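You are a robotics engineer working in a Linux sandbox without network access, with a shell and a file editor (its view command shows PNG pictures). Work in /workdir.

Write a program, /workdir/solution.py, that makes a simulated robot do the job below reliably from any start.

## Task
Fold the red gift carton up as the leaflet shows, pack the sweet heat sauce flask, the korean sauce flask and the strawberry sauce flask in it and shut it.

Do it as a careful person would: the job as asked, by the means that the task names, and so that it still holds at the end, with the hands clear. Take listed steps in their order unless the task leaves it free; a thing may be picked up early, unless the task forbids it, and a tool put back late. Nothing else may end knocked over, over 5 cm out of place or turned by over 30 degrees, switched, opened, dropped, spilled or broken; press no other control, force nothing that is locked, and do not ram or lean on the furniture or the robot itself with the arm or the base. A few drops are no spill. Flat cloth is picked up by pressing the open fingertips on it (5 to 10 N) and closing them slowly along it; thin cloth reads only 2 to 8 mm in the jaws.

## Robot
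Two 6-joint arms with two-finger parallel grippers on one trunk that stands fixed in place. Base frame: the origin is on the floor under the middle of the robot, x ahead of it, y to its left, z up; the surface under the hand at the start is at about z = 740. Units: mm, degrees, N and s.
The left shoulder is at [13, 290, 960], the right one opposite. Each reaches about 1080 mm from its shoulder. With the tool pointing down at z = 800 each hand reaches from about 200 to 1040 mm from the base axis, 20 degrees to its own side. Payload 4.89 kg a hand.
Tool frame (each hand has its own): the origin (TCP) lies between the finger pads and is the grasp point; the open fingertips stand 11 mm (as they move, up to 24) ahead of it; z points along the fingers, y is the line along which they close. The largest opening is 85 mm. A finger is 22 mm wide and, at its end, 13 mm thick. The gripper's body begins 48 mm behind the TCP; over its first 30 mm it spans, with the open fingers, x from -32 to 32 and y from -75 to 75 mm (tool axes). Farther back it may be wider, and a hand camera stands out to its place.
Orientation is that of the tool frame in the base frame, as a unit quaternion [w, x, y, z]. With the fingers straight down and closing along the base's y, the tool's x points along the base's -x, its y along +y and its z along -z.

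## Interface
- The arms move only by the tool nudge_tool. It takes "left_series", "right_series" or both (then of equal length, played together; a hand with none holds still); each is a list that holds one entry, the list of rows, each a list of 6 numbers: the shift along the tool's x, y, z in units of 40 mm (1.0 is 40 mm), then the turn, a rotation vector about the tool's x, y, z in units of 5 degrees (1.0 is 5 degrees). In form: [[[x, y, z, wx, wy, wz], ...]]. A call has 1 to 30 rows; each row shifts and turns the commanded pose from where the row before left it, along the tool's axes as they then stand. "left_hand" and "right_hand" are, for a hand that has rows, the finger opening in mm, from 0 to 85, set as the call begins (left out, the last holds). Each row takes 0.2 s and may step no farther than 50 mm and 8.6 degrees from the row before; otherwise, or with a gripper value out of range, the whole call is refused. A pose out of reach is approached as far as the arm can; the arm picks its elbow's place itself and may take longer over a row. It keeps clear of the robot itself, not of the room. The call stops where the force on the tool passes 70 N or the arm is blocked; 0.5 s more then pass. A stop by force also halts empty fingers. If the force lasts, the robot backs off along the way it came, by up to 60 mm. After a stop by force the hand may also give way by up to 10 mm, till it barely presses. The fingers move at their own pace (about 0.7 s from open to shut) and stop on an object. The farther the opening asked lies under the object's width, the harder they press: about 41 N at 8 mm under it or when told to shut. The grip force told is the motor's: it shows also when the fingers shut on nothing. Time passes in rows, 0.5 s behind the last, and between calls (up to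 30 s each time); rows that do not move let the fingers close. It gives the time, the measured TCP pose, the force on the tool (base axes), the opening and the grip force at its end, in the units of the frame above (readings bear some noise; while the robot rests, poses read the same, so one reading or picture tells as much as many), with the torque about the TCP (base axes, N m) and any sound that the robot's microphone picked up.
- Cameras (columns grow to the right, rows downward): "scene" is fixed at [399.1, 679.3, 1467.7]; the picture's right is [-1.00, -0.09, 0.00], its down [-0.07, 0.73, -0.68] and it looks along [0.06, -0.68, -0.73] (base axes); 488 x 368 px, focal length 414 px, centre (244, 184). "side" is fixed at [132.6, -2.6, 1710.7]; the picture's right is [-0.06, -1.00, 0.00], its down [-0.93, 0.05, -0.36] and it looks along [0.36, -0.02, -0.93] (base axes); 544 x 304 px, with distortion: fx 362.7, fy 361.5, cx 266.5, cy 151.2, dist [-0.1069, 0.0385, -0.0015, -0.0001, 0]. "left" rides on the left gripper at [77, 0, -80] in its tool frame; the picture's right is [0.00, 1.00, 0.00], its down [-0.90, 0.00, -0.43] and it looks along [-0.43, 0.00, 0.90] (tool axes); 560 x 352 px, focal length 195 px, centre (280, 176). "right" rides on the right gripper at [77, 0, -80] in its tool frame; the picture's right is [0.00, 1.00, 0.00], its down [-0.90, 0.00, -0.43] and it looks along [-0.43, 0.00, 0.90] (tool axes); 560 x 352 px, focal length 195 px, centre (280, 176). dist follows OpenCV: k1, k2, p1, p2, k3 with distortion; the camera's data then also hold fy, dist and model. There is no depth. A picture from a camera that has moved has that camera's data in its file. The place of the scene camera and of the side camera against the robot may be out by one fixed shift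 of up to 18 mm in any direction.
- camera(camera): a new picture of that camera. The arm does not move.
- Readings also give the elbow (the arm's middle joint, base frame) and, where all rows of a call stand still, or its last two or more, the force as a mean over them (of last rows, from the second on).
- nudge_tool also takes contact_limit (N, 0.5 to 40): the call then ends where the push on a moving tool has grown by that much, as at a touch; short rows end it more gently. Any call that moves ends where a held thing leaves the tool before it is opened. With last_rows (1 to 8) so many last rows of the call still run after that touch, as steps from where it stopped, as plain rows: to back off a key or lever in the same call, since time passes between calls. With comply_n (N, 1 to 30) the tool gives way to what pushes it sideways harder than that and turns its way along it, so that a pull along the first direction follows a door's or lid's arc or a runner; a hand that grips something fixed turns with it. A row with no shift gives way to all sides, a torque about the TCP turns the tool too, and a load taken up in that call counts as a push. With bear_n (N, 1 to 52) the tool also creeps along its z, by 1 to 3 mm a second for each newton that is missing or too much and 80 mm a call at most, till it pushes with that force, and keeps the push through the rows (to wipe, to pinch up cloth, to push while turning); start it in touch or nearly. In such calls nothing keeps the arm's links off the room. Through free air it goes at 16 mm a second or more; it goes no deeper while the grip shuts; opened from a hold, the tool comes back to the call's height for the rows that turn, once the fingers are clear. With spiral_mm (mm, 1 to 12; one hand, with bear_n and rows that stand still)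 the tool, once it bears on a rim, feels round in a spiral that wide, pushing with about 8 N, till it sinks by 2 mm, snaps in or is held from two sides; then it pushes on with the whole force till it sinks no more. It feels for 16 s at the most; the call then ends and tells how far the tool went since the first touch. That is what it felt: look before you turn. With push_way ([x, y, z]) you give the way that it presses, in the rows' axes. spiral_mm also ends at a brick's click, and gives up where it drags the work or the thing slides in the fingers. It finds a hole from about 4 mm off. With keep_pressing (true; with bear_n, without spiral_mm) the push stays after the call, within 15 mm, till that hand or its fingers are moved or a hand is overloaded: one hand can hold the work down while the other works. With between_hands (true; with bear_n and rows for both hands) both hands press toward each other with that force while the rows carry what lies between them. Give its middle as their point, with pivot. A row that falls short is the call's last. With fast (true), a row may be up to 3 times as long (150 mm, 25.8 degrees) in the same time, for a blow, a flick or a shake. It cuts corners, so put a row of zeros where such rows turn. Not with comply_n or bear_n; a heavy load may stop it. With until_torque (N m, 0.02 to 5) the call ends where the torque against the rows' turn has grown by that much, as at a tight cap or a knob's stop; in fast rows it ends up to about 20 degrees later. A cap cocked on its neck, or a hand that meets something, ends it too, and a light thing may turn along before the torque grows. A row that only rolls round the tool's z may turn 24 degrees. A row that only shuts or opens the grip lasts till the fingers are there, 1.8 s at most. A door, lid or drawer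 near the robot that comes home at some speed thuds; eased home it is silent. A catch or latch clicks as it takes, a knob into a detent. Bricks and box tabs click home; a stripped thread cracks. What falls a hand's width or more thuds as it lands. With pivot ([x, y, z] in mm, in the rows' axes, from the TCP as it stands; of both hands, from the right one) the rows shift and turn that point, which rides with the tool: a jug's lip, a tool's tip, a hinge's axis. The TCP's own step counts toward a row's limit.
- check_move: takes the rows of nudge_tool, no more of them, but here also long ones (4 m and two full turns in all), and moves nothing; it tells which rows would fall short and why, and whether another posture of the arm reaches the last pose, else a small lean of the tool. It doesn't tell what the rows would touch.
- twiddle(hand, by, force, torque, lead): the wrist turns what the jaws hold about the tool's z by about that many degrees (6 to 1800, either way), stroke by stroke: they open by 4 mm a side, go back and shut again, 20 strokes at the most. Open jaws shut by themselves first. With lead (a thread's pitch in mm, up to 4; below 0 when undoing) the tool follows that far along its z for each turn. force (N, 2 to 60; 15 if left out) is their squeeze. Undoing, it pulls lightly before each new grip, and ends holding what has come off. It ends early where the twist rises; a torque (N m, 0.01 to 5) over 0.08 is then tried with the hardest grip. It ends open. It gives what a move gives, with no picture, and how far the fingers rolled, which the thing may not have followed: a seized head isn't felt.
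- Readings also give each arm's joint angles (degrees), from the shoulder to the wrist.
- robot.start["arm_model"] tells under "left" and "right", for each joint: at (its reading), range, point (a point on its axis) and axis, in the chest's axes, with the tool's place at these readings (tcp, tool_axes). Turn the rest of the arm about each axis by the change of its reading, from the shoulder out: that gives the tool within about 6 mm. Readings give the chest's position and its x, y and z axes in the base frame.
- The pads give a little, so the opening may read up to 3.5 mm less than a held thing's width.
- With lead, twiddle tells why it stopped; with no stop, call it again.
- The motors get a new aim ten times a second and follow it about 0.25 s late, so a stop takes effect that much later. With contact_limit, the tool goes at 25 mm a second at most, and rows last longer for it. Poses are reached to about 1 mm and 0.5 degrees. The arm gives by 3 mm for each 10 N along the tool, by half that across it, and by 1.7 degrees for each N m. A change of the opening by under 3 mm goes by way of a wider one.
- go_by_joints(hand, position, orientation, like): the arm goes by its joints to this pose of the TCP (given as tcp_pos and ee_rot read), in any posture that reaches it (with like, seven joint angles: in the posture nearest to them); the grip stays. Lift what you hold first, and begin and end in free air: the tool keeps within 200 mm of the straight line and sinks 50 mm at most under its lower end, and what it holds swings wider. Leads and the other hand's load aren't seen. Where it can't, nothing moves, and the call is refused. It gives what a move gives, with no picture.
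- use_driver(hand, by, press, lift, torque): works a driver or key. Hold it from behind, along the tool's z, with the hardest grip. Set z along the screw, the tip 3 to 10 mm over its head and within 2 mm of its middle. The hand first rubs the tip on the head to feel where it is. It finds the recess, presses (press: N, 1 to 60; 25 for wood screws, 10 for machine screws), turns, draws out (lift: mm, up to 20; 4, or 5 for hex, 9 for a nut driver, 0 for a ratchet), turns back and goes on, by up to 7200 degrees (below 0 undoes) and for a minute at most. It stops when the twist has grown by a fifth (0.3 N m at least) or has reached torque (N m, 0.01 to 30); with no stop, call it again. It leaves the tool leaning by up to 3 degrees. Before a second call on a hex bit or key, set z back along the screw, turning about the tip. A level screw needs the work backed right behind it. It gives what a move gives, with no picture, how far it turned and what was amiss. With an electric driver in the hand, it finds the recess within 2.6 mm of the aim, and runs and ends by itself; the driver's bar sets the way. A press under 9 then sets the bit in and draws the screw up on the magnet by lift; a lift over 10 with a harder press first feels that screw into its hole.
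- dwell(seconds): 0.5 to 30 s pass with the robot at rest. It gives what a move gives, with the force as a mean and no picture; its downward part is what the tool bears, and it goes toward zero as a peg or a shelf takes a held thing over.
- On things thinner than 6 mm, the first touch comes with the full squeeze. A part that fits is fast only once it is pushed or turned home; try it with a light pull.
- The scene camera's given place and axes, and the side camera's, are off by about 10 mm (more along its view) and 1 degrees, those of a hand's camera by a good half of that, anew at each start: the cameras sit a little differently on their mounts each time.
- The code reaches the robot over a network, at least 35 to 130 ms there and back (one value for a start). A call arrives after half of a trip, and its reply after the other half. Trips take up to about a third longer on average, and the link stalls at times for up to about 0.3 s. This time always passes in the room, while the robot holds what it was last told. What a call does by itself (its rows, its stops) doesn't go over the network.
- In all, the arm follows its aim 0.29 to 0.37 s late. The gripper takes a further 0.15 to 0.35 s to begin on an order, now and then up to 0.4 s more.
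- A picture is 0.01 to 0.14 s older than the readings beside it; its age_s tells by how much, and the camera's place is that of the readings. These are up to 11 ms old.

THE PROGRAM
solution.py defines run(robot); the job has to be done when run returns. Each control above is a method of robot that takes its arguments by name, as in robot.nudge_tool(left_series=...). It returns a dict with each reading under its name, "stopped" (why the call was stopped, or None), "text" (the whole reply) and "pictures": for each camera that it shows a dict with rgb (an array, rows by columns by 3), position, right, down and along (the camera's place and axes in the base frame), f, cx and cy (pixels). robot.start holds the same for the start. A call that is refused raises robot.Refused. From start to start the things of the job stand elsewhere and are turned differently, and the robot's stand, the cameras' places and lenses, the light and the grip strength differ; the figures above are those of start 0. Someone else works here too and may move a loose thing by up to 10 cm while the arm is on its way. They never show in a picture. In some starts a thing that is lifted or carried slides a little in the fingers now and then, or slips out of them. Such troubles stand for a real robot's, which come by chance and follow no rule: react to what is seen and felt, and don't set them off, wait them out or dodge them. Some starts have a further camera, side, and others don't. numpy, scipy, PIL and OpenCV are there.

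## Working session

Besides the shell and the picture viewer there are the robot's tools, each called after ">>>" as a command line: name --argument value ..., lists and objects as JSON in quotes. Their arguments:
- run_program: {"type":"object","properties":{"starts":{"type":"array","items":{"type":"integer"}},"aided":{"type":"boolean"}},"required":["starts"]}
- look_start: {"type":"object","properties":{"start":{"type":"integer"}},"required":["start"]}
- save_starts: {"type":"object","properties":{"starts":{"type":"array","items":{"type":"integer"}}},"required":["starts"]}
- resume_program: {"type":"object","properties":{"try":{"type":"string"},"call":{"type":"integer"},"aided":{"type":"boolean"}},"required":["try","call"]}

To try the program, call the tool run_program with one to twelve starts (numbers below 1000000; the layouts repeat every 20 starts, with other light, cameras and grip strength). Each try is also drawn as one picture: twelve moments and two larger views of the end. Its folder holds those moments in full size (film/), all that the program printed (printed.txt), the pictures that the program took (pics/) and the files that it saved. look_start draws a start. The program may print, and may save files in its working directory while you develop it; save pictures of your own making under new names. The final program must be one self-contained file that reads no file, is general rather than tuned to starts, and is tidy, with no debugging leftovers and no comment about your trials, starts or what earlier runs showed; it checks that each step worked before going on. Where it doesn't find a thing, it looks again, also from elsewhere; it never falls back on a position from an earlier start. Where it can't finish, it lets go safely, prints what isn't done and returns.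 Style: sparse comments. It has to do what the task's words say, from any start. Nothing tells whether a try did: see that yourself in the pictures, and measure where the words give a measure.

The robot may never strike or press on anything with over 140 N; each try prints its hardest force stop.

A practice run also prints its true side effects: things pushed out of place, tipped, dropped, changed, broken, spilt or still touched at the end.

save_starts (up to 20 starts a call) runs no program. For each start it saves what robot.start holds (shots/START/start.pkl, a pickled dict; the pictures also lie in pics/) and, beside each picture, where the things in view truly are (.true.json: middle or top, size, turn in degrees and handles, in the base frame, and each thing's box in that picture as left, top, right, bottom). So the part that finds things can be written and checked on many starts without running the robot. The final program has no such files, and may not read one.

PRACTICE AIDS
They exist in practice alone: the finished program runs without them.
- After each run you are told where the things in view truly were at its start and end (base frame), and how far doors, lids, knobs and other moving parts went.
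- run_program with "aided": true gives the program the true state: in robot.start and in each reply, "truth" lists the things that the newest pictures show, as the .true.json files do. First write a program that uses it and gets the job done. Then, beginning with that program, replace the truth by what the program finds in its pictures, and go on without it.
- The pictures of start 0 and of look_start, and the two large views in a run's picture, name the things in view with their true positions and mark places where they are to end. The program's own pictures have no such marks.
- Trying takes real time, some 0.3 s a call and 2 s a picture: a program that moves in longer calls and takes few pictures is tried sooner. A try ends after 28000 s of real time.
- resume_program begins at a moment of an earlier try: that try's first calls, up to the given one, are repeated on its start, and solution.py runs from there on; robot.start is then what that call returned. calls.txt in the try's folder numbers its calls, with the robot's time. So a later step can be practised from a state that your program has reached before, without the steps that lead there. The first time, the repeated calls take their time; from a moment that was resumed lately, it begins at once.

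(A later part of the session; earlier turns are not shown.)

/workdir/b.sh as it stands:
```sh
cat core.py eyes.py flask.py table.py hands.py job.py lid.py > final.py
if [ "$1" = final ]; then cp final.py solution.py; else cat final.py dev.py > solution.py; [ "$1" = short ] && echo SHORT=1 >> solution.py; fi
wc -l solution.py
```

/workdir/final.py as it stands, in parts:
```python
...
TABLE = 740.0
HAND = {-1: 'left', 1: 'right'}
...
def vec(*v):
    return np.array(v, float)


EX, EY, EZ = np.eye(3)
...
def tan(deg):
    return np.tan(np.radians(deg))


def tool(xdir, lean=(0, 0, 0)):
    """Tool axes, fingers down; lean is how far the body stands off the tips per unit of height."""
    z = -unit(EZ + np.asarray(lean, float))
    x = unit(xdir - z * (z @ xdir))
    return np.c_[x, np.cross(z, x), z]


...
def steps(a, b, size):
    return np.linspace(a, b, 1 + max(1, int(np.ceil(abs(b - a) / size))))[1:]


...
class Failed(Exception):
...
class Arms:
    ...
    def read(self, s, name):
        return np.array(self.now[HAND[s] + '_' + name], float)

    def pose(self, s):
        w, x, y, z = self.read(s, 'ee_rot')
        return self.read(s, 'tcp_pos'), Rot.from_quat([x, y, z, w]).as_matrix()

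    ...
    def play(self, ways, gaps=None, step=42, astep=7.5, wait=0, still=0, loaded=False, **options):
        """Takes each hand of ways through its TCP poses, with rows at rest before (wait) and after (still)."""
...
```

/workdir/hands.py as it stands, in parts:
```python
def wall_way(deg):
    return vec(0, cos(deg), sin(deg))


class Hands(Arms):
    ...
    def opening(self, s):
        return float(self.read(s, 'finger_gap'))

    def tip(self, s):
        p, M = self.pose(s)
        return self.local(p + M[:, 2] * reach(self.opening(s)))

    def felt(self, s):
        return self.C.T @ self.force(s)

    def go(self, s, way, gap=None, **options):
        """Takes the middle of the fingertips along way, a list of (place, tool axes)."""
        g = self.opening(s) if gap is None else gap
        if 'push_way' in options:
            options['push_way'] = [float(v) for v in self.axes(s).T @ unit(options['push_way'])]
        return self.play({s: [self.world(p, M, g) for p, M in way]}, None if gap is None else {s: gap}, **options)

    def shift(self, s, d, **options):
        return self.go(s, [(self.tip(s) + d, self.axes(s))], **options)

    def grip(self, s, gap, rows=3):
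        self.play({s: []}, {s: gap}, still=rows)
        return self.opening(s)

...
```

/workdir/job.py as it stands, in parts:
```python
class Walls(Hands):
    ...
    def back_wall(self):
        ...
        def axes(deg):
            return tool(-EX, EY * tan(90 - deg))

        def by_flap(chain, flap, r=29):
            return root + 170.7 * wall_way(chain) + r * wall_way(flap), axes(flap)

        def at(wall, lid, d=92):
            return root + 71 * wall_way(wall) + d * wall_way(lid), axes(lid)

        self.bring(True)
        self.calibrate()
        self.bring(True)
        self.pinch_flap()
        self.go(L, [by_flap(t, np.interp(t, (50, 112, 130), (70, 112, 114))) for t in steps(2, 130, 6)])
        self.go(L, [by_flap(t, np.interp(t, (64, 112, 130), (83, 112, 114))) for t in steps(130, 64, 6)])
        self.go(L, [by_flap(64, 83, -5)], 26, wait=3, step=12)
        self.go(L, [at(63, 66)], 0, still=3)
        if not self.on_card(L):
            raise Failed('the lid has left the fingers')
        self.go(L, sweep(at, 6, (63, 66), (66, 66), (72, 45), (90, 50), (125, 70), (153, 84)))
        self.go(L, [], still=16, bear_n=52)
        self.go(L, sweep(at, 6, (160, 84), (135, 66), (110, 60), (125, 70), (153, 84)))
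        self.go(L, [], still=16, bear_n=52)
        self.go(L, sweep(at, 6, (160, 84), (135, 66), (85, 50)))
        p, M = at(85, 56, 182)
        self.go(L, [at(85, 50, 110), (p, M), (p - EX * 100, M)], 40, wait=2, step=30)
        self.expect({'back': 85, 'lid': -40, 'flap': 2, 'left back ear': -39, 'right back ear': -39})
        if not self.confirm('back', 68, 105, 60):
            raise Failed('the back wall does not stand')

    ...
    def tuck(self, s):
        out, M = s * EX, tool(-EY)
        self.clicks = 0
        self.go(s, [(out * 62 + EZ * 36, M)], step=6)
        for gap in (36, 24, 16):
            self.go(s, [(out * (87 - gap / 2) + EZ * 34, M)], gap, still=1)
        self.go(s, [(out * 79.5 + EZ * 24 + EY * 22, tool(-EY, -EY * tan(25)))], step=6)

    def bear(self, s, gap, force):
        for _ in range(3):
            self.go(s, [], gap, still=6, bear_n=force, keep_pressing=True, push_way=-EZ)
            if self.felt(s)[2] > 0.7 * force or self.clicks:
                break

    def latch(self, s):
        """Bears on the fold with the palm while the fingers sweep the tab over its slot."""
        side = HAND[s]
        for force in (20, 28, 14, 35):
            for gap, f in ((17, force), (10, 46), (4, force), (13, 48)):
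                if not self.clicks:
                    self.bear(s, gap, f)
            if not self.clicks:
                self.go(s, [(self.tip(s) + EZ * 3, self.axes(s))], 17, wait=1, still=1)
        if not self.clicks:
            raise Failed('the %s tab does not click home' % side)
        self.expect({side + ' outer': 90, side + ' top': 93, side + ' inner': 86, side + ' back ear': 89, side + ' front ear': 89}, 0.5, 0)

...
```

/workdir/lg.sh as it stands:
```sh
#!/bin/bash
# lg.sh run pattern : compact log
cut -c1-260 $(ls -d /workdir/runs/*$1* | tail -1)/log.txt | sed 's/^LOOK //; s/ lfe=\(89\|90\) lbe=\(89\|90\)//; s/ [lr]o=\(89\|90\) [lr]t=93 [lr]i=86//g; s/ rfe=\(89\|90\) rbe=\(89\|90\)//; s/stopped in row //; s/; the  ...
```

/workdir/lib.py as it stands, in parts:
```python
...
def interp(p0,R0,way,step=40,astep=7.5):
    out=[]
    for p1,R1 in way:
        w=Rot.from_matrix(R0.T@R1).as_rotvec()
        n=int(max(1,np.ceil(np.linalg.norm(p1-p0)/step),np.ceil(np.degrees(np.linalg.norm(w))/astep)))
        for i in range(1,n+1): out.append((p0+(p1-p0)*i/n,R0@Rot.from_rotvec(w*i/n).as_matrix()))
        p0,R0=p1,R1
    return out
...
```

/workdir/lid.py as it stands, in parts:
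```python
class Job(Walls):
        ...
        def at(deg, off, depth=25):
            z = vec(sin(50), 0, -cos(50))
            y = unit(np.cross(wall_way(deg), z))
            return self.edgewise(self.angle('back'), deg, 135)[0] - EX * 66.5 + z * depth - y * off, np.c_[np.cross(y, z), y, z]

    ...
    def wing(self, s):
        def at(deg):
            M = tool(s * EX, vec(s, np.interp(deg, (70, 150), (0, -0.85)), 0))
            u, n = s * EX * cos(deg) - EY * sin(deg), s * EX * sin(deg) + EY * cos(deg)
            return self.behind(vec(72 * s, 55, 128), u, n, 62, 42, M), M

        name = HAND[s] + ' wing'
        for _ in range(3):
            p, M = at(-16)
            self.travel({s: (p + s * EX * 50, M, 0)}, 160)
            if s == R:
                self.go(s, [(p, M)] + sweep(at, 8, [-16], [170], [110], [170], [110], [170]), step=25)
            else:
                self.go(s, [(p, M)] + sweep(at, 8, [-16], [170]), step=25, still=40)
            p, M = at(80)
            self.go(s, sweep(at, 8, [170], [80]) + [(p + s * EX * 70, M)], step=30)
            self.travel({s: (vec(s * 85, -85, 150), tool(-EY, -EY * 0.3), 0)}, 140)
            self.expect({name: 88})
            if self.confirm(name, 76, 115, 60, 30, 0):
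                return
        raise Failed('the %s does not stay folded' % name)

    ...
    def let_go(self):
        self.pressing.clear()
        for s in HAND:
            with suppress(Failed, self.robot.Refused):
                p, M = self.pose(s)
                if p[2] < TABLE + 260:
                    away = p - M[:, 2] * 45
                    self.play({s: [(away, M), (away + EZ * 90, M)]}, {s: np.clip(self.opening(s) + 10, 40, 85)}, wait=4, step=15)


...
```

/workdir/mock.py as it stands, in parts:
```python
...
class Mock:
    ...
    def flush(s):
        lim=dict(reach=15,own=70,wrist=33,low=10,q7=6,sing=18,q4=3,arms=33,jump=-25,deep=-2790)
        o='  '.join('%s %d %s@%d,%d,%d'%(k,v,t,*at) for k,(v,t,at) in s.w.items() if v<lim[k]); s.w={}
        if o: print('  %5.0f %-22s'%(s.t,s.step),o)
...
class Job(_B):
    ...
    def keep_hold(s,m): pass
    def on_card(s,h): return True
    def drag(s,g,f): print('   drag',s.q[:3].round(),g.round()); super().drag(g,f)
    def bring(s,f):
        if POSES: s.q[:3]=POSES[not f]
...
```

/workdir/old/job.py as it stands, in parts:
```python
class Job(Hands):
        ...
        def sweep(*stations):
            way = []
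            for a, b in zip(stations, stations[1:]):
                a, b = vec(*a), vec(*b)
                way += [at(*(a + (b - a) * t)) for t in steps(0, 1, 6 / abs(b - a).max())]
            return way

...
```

```bash
cd /workdir && python3 - <<'E'
def sub(f,a,b):
    s=open(f).read(); assert s.count(a)==1,(f,a,s.count(a)); open(f,'w').write(s.replace(a,b))
sub('job.py','''        def by_flap(chain, flap, r=29):
            return root + 170.7 * wall_way(chain) + r * wall_way(flap), axes(flap)
''','''        def taut(chain, flap, r):
            return root + 170.7 * wall_way(chain) + r * wall_way(flap), axes(flap)
''')
sub('job.py','''        self.go(L, [by_flap(t, np.interp(t, (50, 112, 130), (70, 112, 114))) for t in steps(2, 130, 6)])
        self.go(L, [by_flap(t, np.interp(t, (64, 112, 130), (83, 112, 114))) for t in steps(130, 64, 6)])
        self.go(L, [by_flap(64, 83, -5)], 26, wait=3, step=12)
        self.go(L, [at(63, 66)], 0, still=3)
        if not self.on_card(L):
            raise Failed('the lid has left the fingers')
        self.go(L, sweep(at, 6, (63, 66), (66, 66), (72, 45), (90, 50), (125, 70), (153, 84)))
        self.go(L, [], still=16, bear_n=52)
        self.go(L, sweep(at, 6, (160, 84), (135, 66), (110, 60), (125, 70), (153, 84)))
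        self.go(L, [], still=16, bear_n=52)
''','''        r = np.linalg.norm(self.tip(L)[1:] - (222.2, 1.5))
        self.go(L, sweep(taut, 6, (2, 70, r - 4), (50, 70, r), (112, 112, r), (130, 114, r)))
        self.go(L, sweep(taut, 6, (130, 114, r), (112, 112, r), (64, 83, r)))
        self.go(L, [taut(64, 83, -5)], 26, wait=3, step=12)
        self.go(L, [at(63, 66)], 0, still=3)
        if not self.on_card(L):
            raise Failed('the lid has left the fingers')
        self.go(L, sweep(at, 6, (63, 66), (59, 56), (63, 45), (72, 45), (90, 50), (125, 70), (153, 84)))
        if self.felt(L)[2] < 9:
            raise Failed('the lid folds instead of the back wall')
        self.go(L, [], still=16, bear_n=52)
''')
sub('job.py','''        self.go(s, [(out * 79.5 + EZ * 24 + EY * 22, tool(-EY, -EY * tan(25)))], step=6)
''','''        self.go(s, [self.astride(s)], step=6)

    @staticmethod
    def astride(s):
        return vec(s * 79.5, 22, 24), tool(-EY, -EY * tan(25))
''')
sub('job.py','''        """Bears on the fold with the palm while the fingers sweep the tab over its slot."""
        side = HAND[s]
        for force in (20, 28, 14, 35):
            for gap, f in ((17, force), (10, 46), (4, force), (13, 48)):
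                if not self.clicks:
                    self.bear(s, gap, f)
            if not self.clicks:
                self.go(s, [(self.tip(s) + EZ * 3, self.axes(s))], 17, wait=1, still=1)
        if not self.clicks:
            raise Failed('the %s tab does not click home' % side)
''','''        """Bears on the fold with the palm while the fingers squeeze the tab over its slot and then let it sink."""
        side = HAND[s]
        for k in range(6):
            if k and not self.clicks:
                self.go(s, [self.astride(s)], 20, wait=2, step=6)
                self.grip(s, 2)
            for gap, force in ((2, 12), (2, 40), (9, 48), (13, 48)) if k % 2 else ((17, 20), (10, 46), (2, 12), (2, 36), (13, 48)):
                if not self.clicks:
                    self.bear(s, gap, force)
        if not self.clicks:
            raise Failed('the %s tab does not click home' % side)
''')
sub('lid.py','''            if s == R:
                self.go(s, [(p, M)] + sweep(at, 8, [-16], [170], [110], [170], [110], [170]), step=25)
            else:
                self.go(s, [(p, M)] + sweep(at, 8, [-16], [170]), step=25, still=40)
''','''            self.go(s, [(p, M)] + sweep(at, 8, [-16], [170]), step=25, still=15)
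''')
sub('lid.py','''(vec(s * 85, -85, 150), tool(-EY, -EY * 0.3), 0)}, 140)''','''(vec(s * 125, -30, 195), tool(-EY, -EY * 0.4), 0)}, 140)''')
sub('lid.py','''                p, M = self.pose(s)
                if p[2] < TABLE + 260:
                    away = p - M[:, 2] * 45
                    self.play({s: [(away, M), (away + EZ * 90, M)]}, {s: np.clip(self.opening(s) + 10, 40, 85)}, wait=4, step=15)
''','''                if self.gap[s] == 0 and self.opening(s) > 40:
                    self.shift(s, EZ * (10 - self.tip(s)[2]), step=5, contact_limit=3)
                p, M = self.pose(s)
                if p[2] < TABLE + 260:
                    away = p - M[:, 2] * 45
                    self.play({s: [(away, M), (away + EZ * 90, M)]}, {s: 62}, wait=4, step=15)
''')
E
./b.sh && python3 mock.py 18 6 2>&1 | tail -60
```

```text
1359 solution.py
start 18
   drag [575. 229. -63.] [544. 250. -86.]
Stopped: the lid folds instead of the back wall. Not done: raise the back wall, raise the front wall, fold the ears in, raise the outer walls, lock the inner walls, pack the sweet heat flask, pack the korean flask, pack the strawberry flask, fold the wings, fold the tuck flap, shut the lid.
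  end 82 s 36 calls 14 pictures
start 6
   drag [ 379.  310. -115.] [448. 322. -74.]
Stopped: the lid folds instead of the back wall. Not done: raise the back wall, raise the front wall, fold the ears in, raise the outer walls, lock the inner walls, pack the sweet heat flask, pack the korean flask, pack the strawberry flask, fold the wings, fold the tuck flap, shut the lid.
  end 86 s 37 calls 14 pictures
```

```bash
cd /workdir && python3 - <<'E'
s=open('mock.py').read()
s=s.replace("    def on_card(s,h): return True\n","    def on_card(s,h): return True\n    def felt(s,h): return super().felt(h)+EZ*20*(__import__('sys')._getframe(1).f_code.co_name=='back_wall')\n")
open('mock.py','w').write(s)
E
python3 mock.py 18 6 2>&1 | cut -c1-170 | tail -60; grep -n "def deep" -A4 kin.py
```

```text
start 18
   drag [575. 229. -63.] [544. 250. -86.]
   drag [544. 250. -86.] [568. 250. -86.]
    293 inner_walls.seat.approach arms 20 knuck-knuck@-35,0,105
    316 inner_walls.travel     arms 20 knuck-knuck@-35,0,104
    324 inner_walls.tuck       arms -1 knuck-knuck@62,0,57
    328 inner_walls.latch.bear arms 10 knuck-knuck@79,12,40
    330 inner_walls.bear       arms 11 knuck-knuck@79,15,28
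    334 inner_walls.roll.approach arms 22 knuck-knuck@-35,0,53
    347 inner_walls.tuck       arms 30 knuck-knuck@-62,0,57
    551 shut                   arms 30 box-box@-10,-25,106
The carton is folded, packed and shut.
    559 shut.inspect.travel    arms 30 box-box@96,-15,117
  end 559 s 248 calls 103 pictures
start 6
   drag [ 379.  310. -115.] [448. 322. -74.]
   drag [448. 322. -74.] [512. 346. -84.]
    300 inner_walls.seat.approach arms 20 knuck-knuck@-35,0,105
    323 inner_walls.travel     arms 20 knuck-knuck@-35,0,105
    331 inner_walls.tuck       arms -1 knuck-knuck@62,0,57
    335 inner_walls.latch.bear arms 10 knuck-knuck@79,12,40
    337 inner_walls.bear       arms 11 knuck-knuck@79,15,28
    340 inner_walls.roll.approach arms 22 knuck-knuck@-35,0,53
    354 inner_walls.tuck       arms 30 knuck-knuck@-62,0,57
    548 shut                   arms 30 box-box@-10,-25,106
The carton is folded, packed and shut.
    555 shut.inspect.travel    arms 30 box-box@96,-15,117
  end 555 s 246 calls 103 pictures
34:def deep(A):
35-    return max((max(A['C'][i][0][0],A['C'][i][1][0])+A['C'][i][2],i) for i in FAR+('elbow',))
```

```bash
cd /workdir && sed 's/deep=-2790/deep=-880/' mock.py > /tmp/mock2.py && cp /tmp/mock2.py mock2.py && python3 mock2.py "18:[(500,250,-90),(515,250,-86)]" 2>&1 | grep deep | cut -c1-170 | head; python3 mock2.py "18:[(520,250,-60),(515,250,-86)]" 2>&1 | grep deep | cut -c1-170 | head -5;  rm mock2.py
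```

```text
     41 back_wall.pinch_flap.travel deep -912 lw2@0,280,80
     46 back_wall.pinch_flap   deep -908 lw2@0,276,60
     74 back_wall              deep -891 lw3@0,165,146
     41 back_wall.pinch_flap.travel deep -884 lw2@0,280,80
     46 back_wall.pinch_flap   deep -880 lw2@0,276,60
```

>>> run_program --starts '[302,303,306,308]' --aided true

```text
start 302: the program ran to its end; ended at 794 s after 423 calls; force stops 0; side effects: none; picture: runs/048_start302/film.png
truly, at the start (base frame, mm): red gift carton middle [500.0, 128.0, 741.0], turned -65.0 degrees; sweet heat sauce flask middle [395.0, -262.0, 752.0], turned -83.0 degrees; red gift carton inside top [504.0, 130.0, 743.0], turned -65.0 degrees; korean sauce flask middle [476.0, -256.0, 752.0], turned -90.0 degrees; strawberry sauce flask middle [558.0, -250.0, 752.0], turned -84.0 degrees; red gift carton back wall middle [579.0, 164.0, 741.0], turned to -0.0 degrees (shut 90.0, open 0.0); red gift carton lid middle [657.0, 200.0, 741.0], turned to -0.0 degrees (shut 90.0, open 0.0); red gift carton right back ear middle [621.0, 70.0, 741.0], turned to 0.0 degrees (shut 90.0, open 0.0); red gift carton right lid wing middle [697.0, 110.0, 741.0], turned to 0.0 degrees (shut 90.0, open 0.0); gift carton leaflet middle [768.0, -208.0, 873.0], turned -95.0 degrees; red gift carton left back ear middle [535.0, 257.0, 741.0], turned to 0.0 degrees (shut 90.0, open 0.0); red gift carton right outer wall middle [550.0, 20.0, 741.0], turned to 0.0 degrees (shut 90.0, open 0.0); red gift carton left lid wing middle [615.0, 288.0, 741.0], turned to 0.0 degrees (shut 90.0, open 0.0); red gift carton tuck flap middle [731.0, 234.0, 741.0], turned to -0.0 degrees (shut 90.0, open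 0.0); red gift carton right wall top middle [566.0, -16.0, 741.0], turned to -0.0 degrees (shut 90.0, open 0.0); cream flask tray middle [476.0, -253.0, 747.0], turned -86.0 degrees
truly, at the end (base frame, mm): red gift carton middle [529.0, 236.0, 741.0], turned -88.0 degrees; sweet heat sauce flask middle [524.0, 233.0, 751.0], turned -89.0 degrees; red gift carton inside top [533.0, 236.0, 743.0], turned -88.0 degrees; korean sauce flask middle [525.0, 230.0, 768.0], turned -89.0 degrees; strawberry sauce flask middle [527.0, 239.0, 785.0], turned -88.0 degrees; red gift carton left wall top middle [526.0, 316.0, 812.0], turned to 92.0 degrees (shut 90.0, open 0.0); red gift carton right wall top middle [532.0, 156.0, 812.0], turned to 92.6 degrees (shut 90.0, open 0.0); red gift carton left outer wall middle [526.0, 320.0, 777.0], turned to 89.6 degrees (shut 90.0, open 0.0); red gift carton left front ear middle [494.0, 315.0, 777.0], turned to 89.4 degrees (shut 90.0, open 0.0); red gift carton right outer wall middle [532.0, 153.0, 777.0], turned to 89.6 degrees (shut 90.0, open 0.0); red gift carton right front ear middle [501.0, 155.0, 777.0], turned to 89.4 degrees (shut 90.0, open 0.0); red gift carton left inner wall middle [526.0, 312.0, 778.0], turned to 87.5 degrees (shut 90.0, open 0.0); red gift carton left lid wing middle [529.0, 306.0, 784.0], turned to 93.8 degrees (shut 90.0, open 0.0); red gift carton right inner wall middle [532.0, 160.0, 778.0], turned to 86.8 degrees (shut 90.0, open 0.0); red gift carton right lid wing middle [534.0, 166.0, 784.0], turned to 94.2 degrees (shut 90.0, open 0.0); red gift carton left back ear middle [554.0, 317.0, 775.0], turned to 89.5 degrees (shut 90.0, open 0.0)
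truly, parts that move: red gift carton back wall turns from 90 (shut) to 0 (open) degrees: -0 at the start, -0.1 to 166.6 on the way, 85.1 at the end; red gift carton lid turns from 90 (shut) to 0 (open) degrees: -0 at the start, -95.7 to 91.6 on the way, 91.5 at the end; red gift carton right back ear turns from 90 (shut) to 0 (open) degrees: 0 at the start, -78.7 to 150.1 on the way, 89.5 at the end; red gift carton right lid wing turns from 90 (shut) to 0 (open) degrees: 0 at the start, 0 to 166 on the way, 94.2 at the end; red gift carton left back ear turns from 90 (shut) to 0 (open) degrees: 0 at the start, -78.7 to 148.1 on the way, 89.5 at the end; red gift carton right outer wall turns from 90 (shut) to 0 (open) degrees: 0 at the start, -2 to 93.2 on the way, 89.6 at the end; red gift carton left lid wing turns from 90 (shut) to 0 (open) degrees: 0 at the start, 0 to 165.2 on the way, 93.8 at the end; red gift carton tuck flap turns from 90 (shut) to 0 (open) degrees: -0 at the start, -15.7 to 112.6 on the way, 88 at the end
The carton is folded, packed and shut.

start 303: the program ran to its end; ended at 750 s after 408 calls; force stops 0; side effects: none; picture: runs/048_start303/film.png
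truly, at the start (base frame, mm): red gift carton middle [487.0, 181.0, 741.0], turned -56.0 degrees; sweet heat sauce flask middle [422.0, -279.0, 752.0], turned -51.0 degrees; red gift carton inside top [490.0, 183.0, 743.0], turned -56.0 degrees; korean sauce flask middle [488.0, -230.0, 752.0], turned -58.0 degrees; strawberry sauce flask middle [554.0, -181.0, 752.0], turned -52.0 degrees; gift carton leaflet middle [775.0, -157.0, 873.0], turned -91.0 degrees; red gift carton right lid wing middle [684.0, 194.0, 741.0], turned to 0.0 degrees (shut 90.0, open 0.0); red gift carton lid middle [630.0, 276.0, 741.0], turned to -0.0 degrees (shut 90.0, open 0.0); red gift carton tuck flap middle [698.0, 321.0, 741.0], turned to -0.0 degrees (shut 90.0, open 0.0); red gift carton right back ear middle [615.0, 142.0, 741.0], turned to 0.0 degrees (shut 90.0, open 0.0); red gift carton back wall middle [559.0, 229.0, 741.0], turned to -0.0 degrees (shut 90.0, open 0.0); red gift carton left lid wing middle [575.0, 357.0, 741.0], turned to 0.0 degrees (shut 90.0, open 0.0); red gift carton left back ear middle [501.0, 313.0, 741.0], turned to 0.0 degrees (shut 90.0, open 0.0); red gift carton right outer wall middle [552.0, 81.0, 741.0], turned to 0.0 degrees (shut 90.0, open 0.0); red gift carton right wall top middle [574.0, 49.0, 741.0], turned to -0.0 degrees (shut 90.0, open 0.0); cream flask tray middle [486.0, -228.0, 747.0], turned -54.0 degrees
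truly, at the end (base frame, mm): red gift carton middle [535.0, 234.0, 741.0], turned -88.0 degrees; sweet heat sauce flask middle [529.0, 233.0, 751.0], turned -89.0 degrees; red gift carton inside top [539.0, 234.0, 743.0], turned -88.0 degrees; korean sauce flask middle [527.0, 232.0, 768.0], turned -88.0 degrees; strawberry sauce flask middle [532.0, 235.0, 785.0], turned -88.0 degrees; red gift carton right wall top middle [538.0, 154.0, 812.0], turned to 91.6 degrees (shut 90.0, open 0.0); red gift carton left wall top middle [532.0, 314.0, 812.0], turned to 90.5 degrees (shut 90.0, open 0.0); red gift carton right outer wall middle [538.0, 151.0, 777.0], turned to 89.6 degrees (shut 90.0, open 0.0); red gift carton right front ear middle [506.0, 153.0, 778.0], turned to 89.4 degrees (shut 90.0, open 0.0); red gift carton left outer wall middle [532.0, 318.0, 777.0], turned to 89.6 degrees (shut 90.0, open 0.0); red gift carton left front ear middle [500.0, 313.0, 778.0], turned to 89.4 degrees (shut 90.0, open 0.0); red gift carton right inner wall middle [538.0, 158.0, 778.0], turned to 87.8 degrees (shut 90.0, open 0.0); red gift carton right lid wing middle [540.0, 165.0, 784.0], turned to 95.5 degrees (shut 90.0, open 0.0); red gift carton left inner wall middle [532.0, 311.0, 778.0], turned to 88.9 degrees (shut 90.0, open 0.0); red gift carton left lid wing middle [534.0, 305.0, 784.0], turned to 93.7 degrees (shut 90.0, open 0.0); red gift carton right back ear middle [566.0, 155.0, 775.0], turned to 89.5 degrees (shut 90.0, open 0.0)
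truly, parts that move: red gift carton right lid wing turns from 90 (shut) to 0 (open) degrees: 0 at the start, 0 to 168.2 on the way, 95.5 at the end; red gift carton lid turns from 90 (shut) to 0 (open) degrees: -0 at the start, -85.7 to 91.6 on the way, 91.5 at the end; red gift carton tuck flap turns from 90 (shut) to 0 (open) degrees: -0 at the start, -16.6 to 112.6 on the way, 88 at the end; red gift carton right back ear turns from 90 (shut) to 0 (open) degrees: 0 at the start, -78.8 to 145.4 on the way, 89.5 at the end; red gift carton back wall turns from 90 (shut) to 0 (open) degrees: -0 at the start, -0 to 165.9 on the way, 84.5 at the end; red gift carton left lid wing turns from 90 (shut) to 0 (open) degrees: 0 at the start, 0 to 165.1 on the way, 93.7 at the end; red gift carton left back ear turns from 90 (shut) to 0 (open) degrees: 0 at the start, -78.8 to 138.7 on the way, 89.5 at the end; red gift carton right outer wall turns from 90 (shut) to 0 (open) degrees: 0 at the start, -3.8 to 93.3 on the way, 89.6 at the end
The carton is folded, packed and shut.

start 306: the program ran to its end; ended at 772 s after 428 calls; force stops 0; side effects: none; picture: runs/048_start306/film.png
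truly, at the start (base frame, mm): red gift carton middle [379.0, 310.0, 741.0], turned -115.0 degrees; sweet heat sauce flask middle [416.0, -50.0, 752.0], turned -82.0 degrees; red gift carton inside top [382.0, 309.0, 743.0], turned -115.0 degrees; korean sauce flask middle [497.0, -43.0, 752.0], turned -89.0 degrees; strawberry sauce flask middle [579.0, -37.0, 752.0], turned -83.0 degrees; gift carton leaflet middle [764.0, -52.0, 873.0], turned -85.0 degrees; cream flask tray middle [497.0, -41.0, 747.0], turned -85.0 degrees; red gift carton left back ear middle [499.0, 368.0, 741.0], turned to 0.0 degrees (shut 90.0, open 0.0); red gift carton left wall top middle [445.0, 454.0, 741.0], turned to -0.0 degrees (shut 90.0, open 0.0); red gift carton left outer wall middle [429.0, 418.0, 741.0], turned to 0.0 degrees (shut 90.0, open 0.0); red gift carton left inner wall middle [461.0, 488.0, 741.0], turned to -0.0 degrees (shut 90.0, open 0.0); red gift carton left lid wing middle [576.0, 327.0, 741.0], turned to 0.0 degrees (shut 90.0, open 0.0); red gift carton back wall middle [458.0, 274.0, 741.0], turned to -0.0 degrees (shut 90.0, open 0.0); red gift carton left front ear middle [344.0, 439.0, 741.0], turned to -0.0 degrees (shut 90.0, open 0.0); red gift carton lid middle [535.0, 238.0, 741.0], turned to -0.0 degrees (shut 90.0, open 0.0); red gift carton right lid wing middle [493.0, 149.0, 741.0], turned to 0.0 degrees (shut 90.0, open 0.0)
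truly, at the end (base frame, mm): red gift carton middle [527.0, 240.0, 741.0], turned -88.0 degrees; sweet heat sauce flask middle [519.0, 236.0, 751.0], turned -87.0 degrees; red gift carton inside top [531.0, 240.0, 743.0], turned -88.0 degrees; korean sauce flask middle [523.0, 234.0, 768.0], turned -89.0 degrees; strawberry sauce flask middle [544.0, 232.0, 785.0], turned -90.0 degrees; red gift carton left wall top middle [524.0, 320.0, 812.0], turned to 90.7 degrees (shut 90.0, open 0.0); red gift carton right wall top middle [530.0, 160.0, 812.0], turned to 92.1 degrees (shut 90.0, open 0.0); cream flask tray middle [491.0, -40.0, 747.0], turned -85.0 degrees; red gift carton left outer wall middle [524.0, 324.0, 777.0], turned to 89.6 degrees (shut 90.0, open 0.0); red gift carton left front ear middle [492.0, 319.0, 778.0], turned to 89.4 degrees (shut 90.0, open 0.0); red gift carton right outer wall middle [530.0, 157.0, 777.0], turned to 89.6 degrees (shut 90.0, open 0.0); red gift carton right front ear middle [498.0, 159.0, 778.0], turned to 89.4 degrees (shut 90.0, open 0.0); red gift carton left inner wall middle [524.0, 316.0, 778.0], turned to 88.7 degrees (shut 90.0, open 0.0); red gift carton left lid wing middle [527.0, 310.0, 784.0], turned to 95.3 degrees (shut 90.0, open 0.0); red gift carton right inner wall middle [530.0, 164.0, 778.0], turned to 87.3 degrees (shut 90.0, open 0.0); red gift carton right lid wing middle [532.0, 170.0, 784.0], turned to 94.1 degrees (shut 90.0, open 0.0)
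truly, parts that move: red gift carton left back ear turns from 90 (shut) to 0 (open) degrees: 0 at the start, -78.8 to 146.9 on the way, 89.5 at the end; red gift carton left wall top turns from 90 (shut) to 0 (open) degrees: -0 at the start, -0 to 93.8 on the way, 90.7 at the end; red gift carton left outer wall turns from 90 (shut) to 0 (open) degrees: 0 at the start, -0.2 to 90.4 on the way, 89.6 at the end; red gift carton left inner wall turns from 90 (shut) to 0 (open) degrees: -0 at the start, -0.1 to 136.5 on the way, 88.7 at the end; red gift carton left lid wing turns from 90 (shut) to 0 (open) degrees: 0 at the start, 0 to 167.9 on the way, 95.3 at the end; red gift carton back wall turns from 90 (shut) to 0 (open) degrees: -0 at the start, -0.1 to 166.1 on the way, 84.9 at the end; red gift carton left front ear turns from 90 (shut) to 0 (open) degrees: -0 at the start, -78.8 to 146.7 on the way, 89.4 at the end; red gift carton lid turns from 90 (shut) to 0 (open) degrees: -0 at the start, -86.6 to 91.6 on the way, 91.5 at the end
The carton is folded, packed and shut.

start 308: the program ran to its end; ended at 796 s after 435 calls; force stops 1, the hardest at 70 N; side effects: none; picture: runs/048_start308/film.png
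truly, at the start (base frame, mm): red gift carton middle [375.0, 238.0, 741.0], turned -86.0 degrees; sweet heat sauce flask middle [503.0, -167.0, 752.0], turned 75.0 degrees; red gift carton inside top [379.0, 238.0, 743.0], turned -86.0 degrees; korean sauce flask middle [425.0, -142.0, 752.0], turned 68.0 degrees; strawberry sauce flask middle [347.0, -116.0, 752.0], turned 74.0 degrees; red gift carton lid middle [547.0, 251.0, 741.0], turned to -0.0 degrees (shut 90.0, open 0.0); red gift carton tuck flap middle [628.0, 258.0, 741.0], turned to -0.0 degrees (shut 90.0, open 0.0); red gift carton left lid wing middle [539.0, 349.0, 741.0], turned to 0.0 degrees (shut 90.0, open 0.0); red gift carton back wall middle [462.0, 245.0, 741.0], turned to -0.0 degrees (shut 90.0, open 0.0); red gift carton right lid wing middle [554.0, 154.0, 741.0], turned to 0.0 degrees (shut 90.0, open 0.0); red gift carton left back ear middle [452.0, 347.0, 741.0], turned to 0.0 degrees (shut 90.0, open 0.0); red gift carton right back ear middle [468.0, 142.0, 741.0], turned to 0.0 degrees (shut 90.0, open 0.0); red gift carton left outer wall middle [366.0, 357.0, 741.0], turned to 0.0 degrees (shut 90.0, open 0.0); red gift carton right outer wall middle [384.0, 119.0, 741.0], turned to 0.0 degrees (shut 90.0, open 0.0); red gift carton left wall top middle [363.0, 395.0, 741.0], turned to -0.0 degrees (shut 90.0, open 0.0); gift carton leaflet middle [779.0, -61.0, 873.0], turned -89.0 degrees
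truly, at the end (base frame, mm): red gift carton middle [535.0, 241.0, 741.0], turned -91.0 degrees; sweet heat sauce flask middle [529.0, 242.0, 751.0], turned 87.0 degrees; red gift carton inside top [539.0, 241.0, 743.0], turned -91.0 degrees; korean sauce flask middle [530.0, 240.0, 768.0], turned 88.0 degrees; strawberry sauce flask middle [530.0, 240.0, 785.0], turned 88.0 degrees; red gift carton left lid wing middle [542.0, 312.0, 825.0], turned to 91.5 degrees (shut 90.0, open 0.0); red gift carton right lid wing middle [539.0, 172.0, 825.0], turned to 95.1 degrees (shut 90.0, open 0.0); red gift carton left wall top middle [537.0, 322.0, 813.0], turned to 86.1 degrees (shut 90.0, open 0.0); red gift carton tuck flap middle [488.0, 242.0, 885.0], turned to 27.8 degrees (shut 90.0, open 0.0); red gift carton right wall top middle [534.0, 161.0, 813.0], turned to 86.5 degrees (shut 90.0, open 0.0); red gift carton lid middle [557.0, 241.0, 845.0], turned to 55.3 degrees (shut 90.0, open 0.0); red gift carton left front ear middle [493.0, 322.0, 782.0], turned to 89.3 degrees (shut 90.0, open 0.0); red gift carton right front ear middle [489.0, 162.0, 782.0], turned to 89.3 degrees (shut 90.0, open 0.0); red gift carton left outer wall middle [537.0, 325.0, 777.0], turned to 89.5 degrees (shut 90.0, open 0.0); red gift carton right outer wall middle [534.0, 158.0, 777.0], turned to 89.5 degrees (shut 90.0, open 0.0); red gift carton left inner wall middle [537.0, 318.0, 778.0], turned to 93.3 degrees (shut 90.0, open 0.0)
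truly, parts that move: red gift carton lid turns from 90 (shut) to 0 (open) degrees: -0 at the start, -85.5 to 99.1 on the way, 55.3 at the end; red gift carton tuck flap turns from 90 (shut) to 0 (open) degrees: -0 at the start, -17.7 to 112.4 on the way, 27.8 at the end; red gift carton left lid wing turns from 90 (shut) to 0 (open) degrees: 0 at the start, 0 to 161.6 on the way, 91.5 at the end; red gift carton back wall turns from 90 (shut) to 0 (open) degrees: -0 at the start, -0.1 to 166 on the way, 83.7 at the end; red gift carton right lid wing turns from 90 (shut) to 0 (open) degrees: 0 at the start, 0 to 167.7 on the way, 95.1 at the end; red gift carton left back ear turns from 90 (shut) to 0 (open) degrees: 0 at the start, -78.8 to 147.8 on the way, 89.4 at the end; red gift carton right back ear turns from 90 (shut) to 0 (open) degrees: 0 at the start, -78.8 to 143.7 on the way, 89.4 at the end; red gift carton left outer wall turns from 90 (shut) to 0 (open) degrees: 0 at the start, -13.2 to 90.4 on the way, 89.5 at the end
Stopped: the lid does not stay shut. Not done: shut the lid.
```

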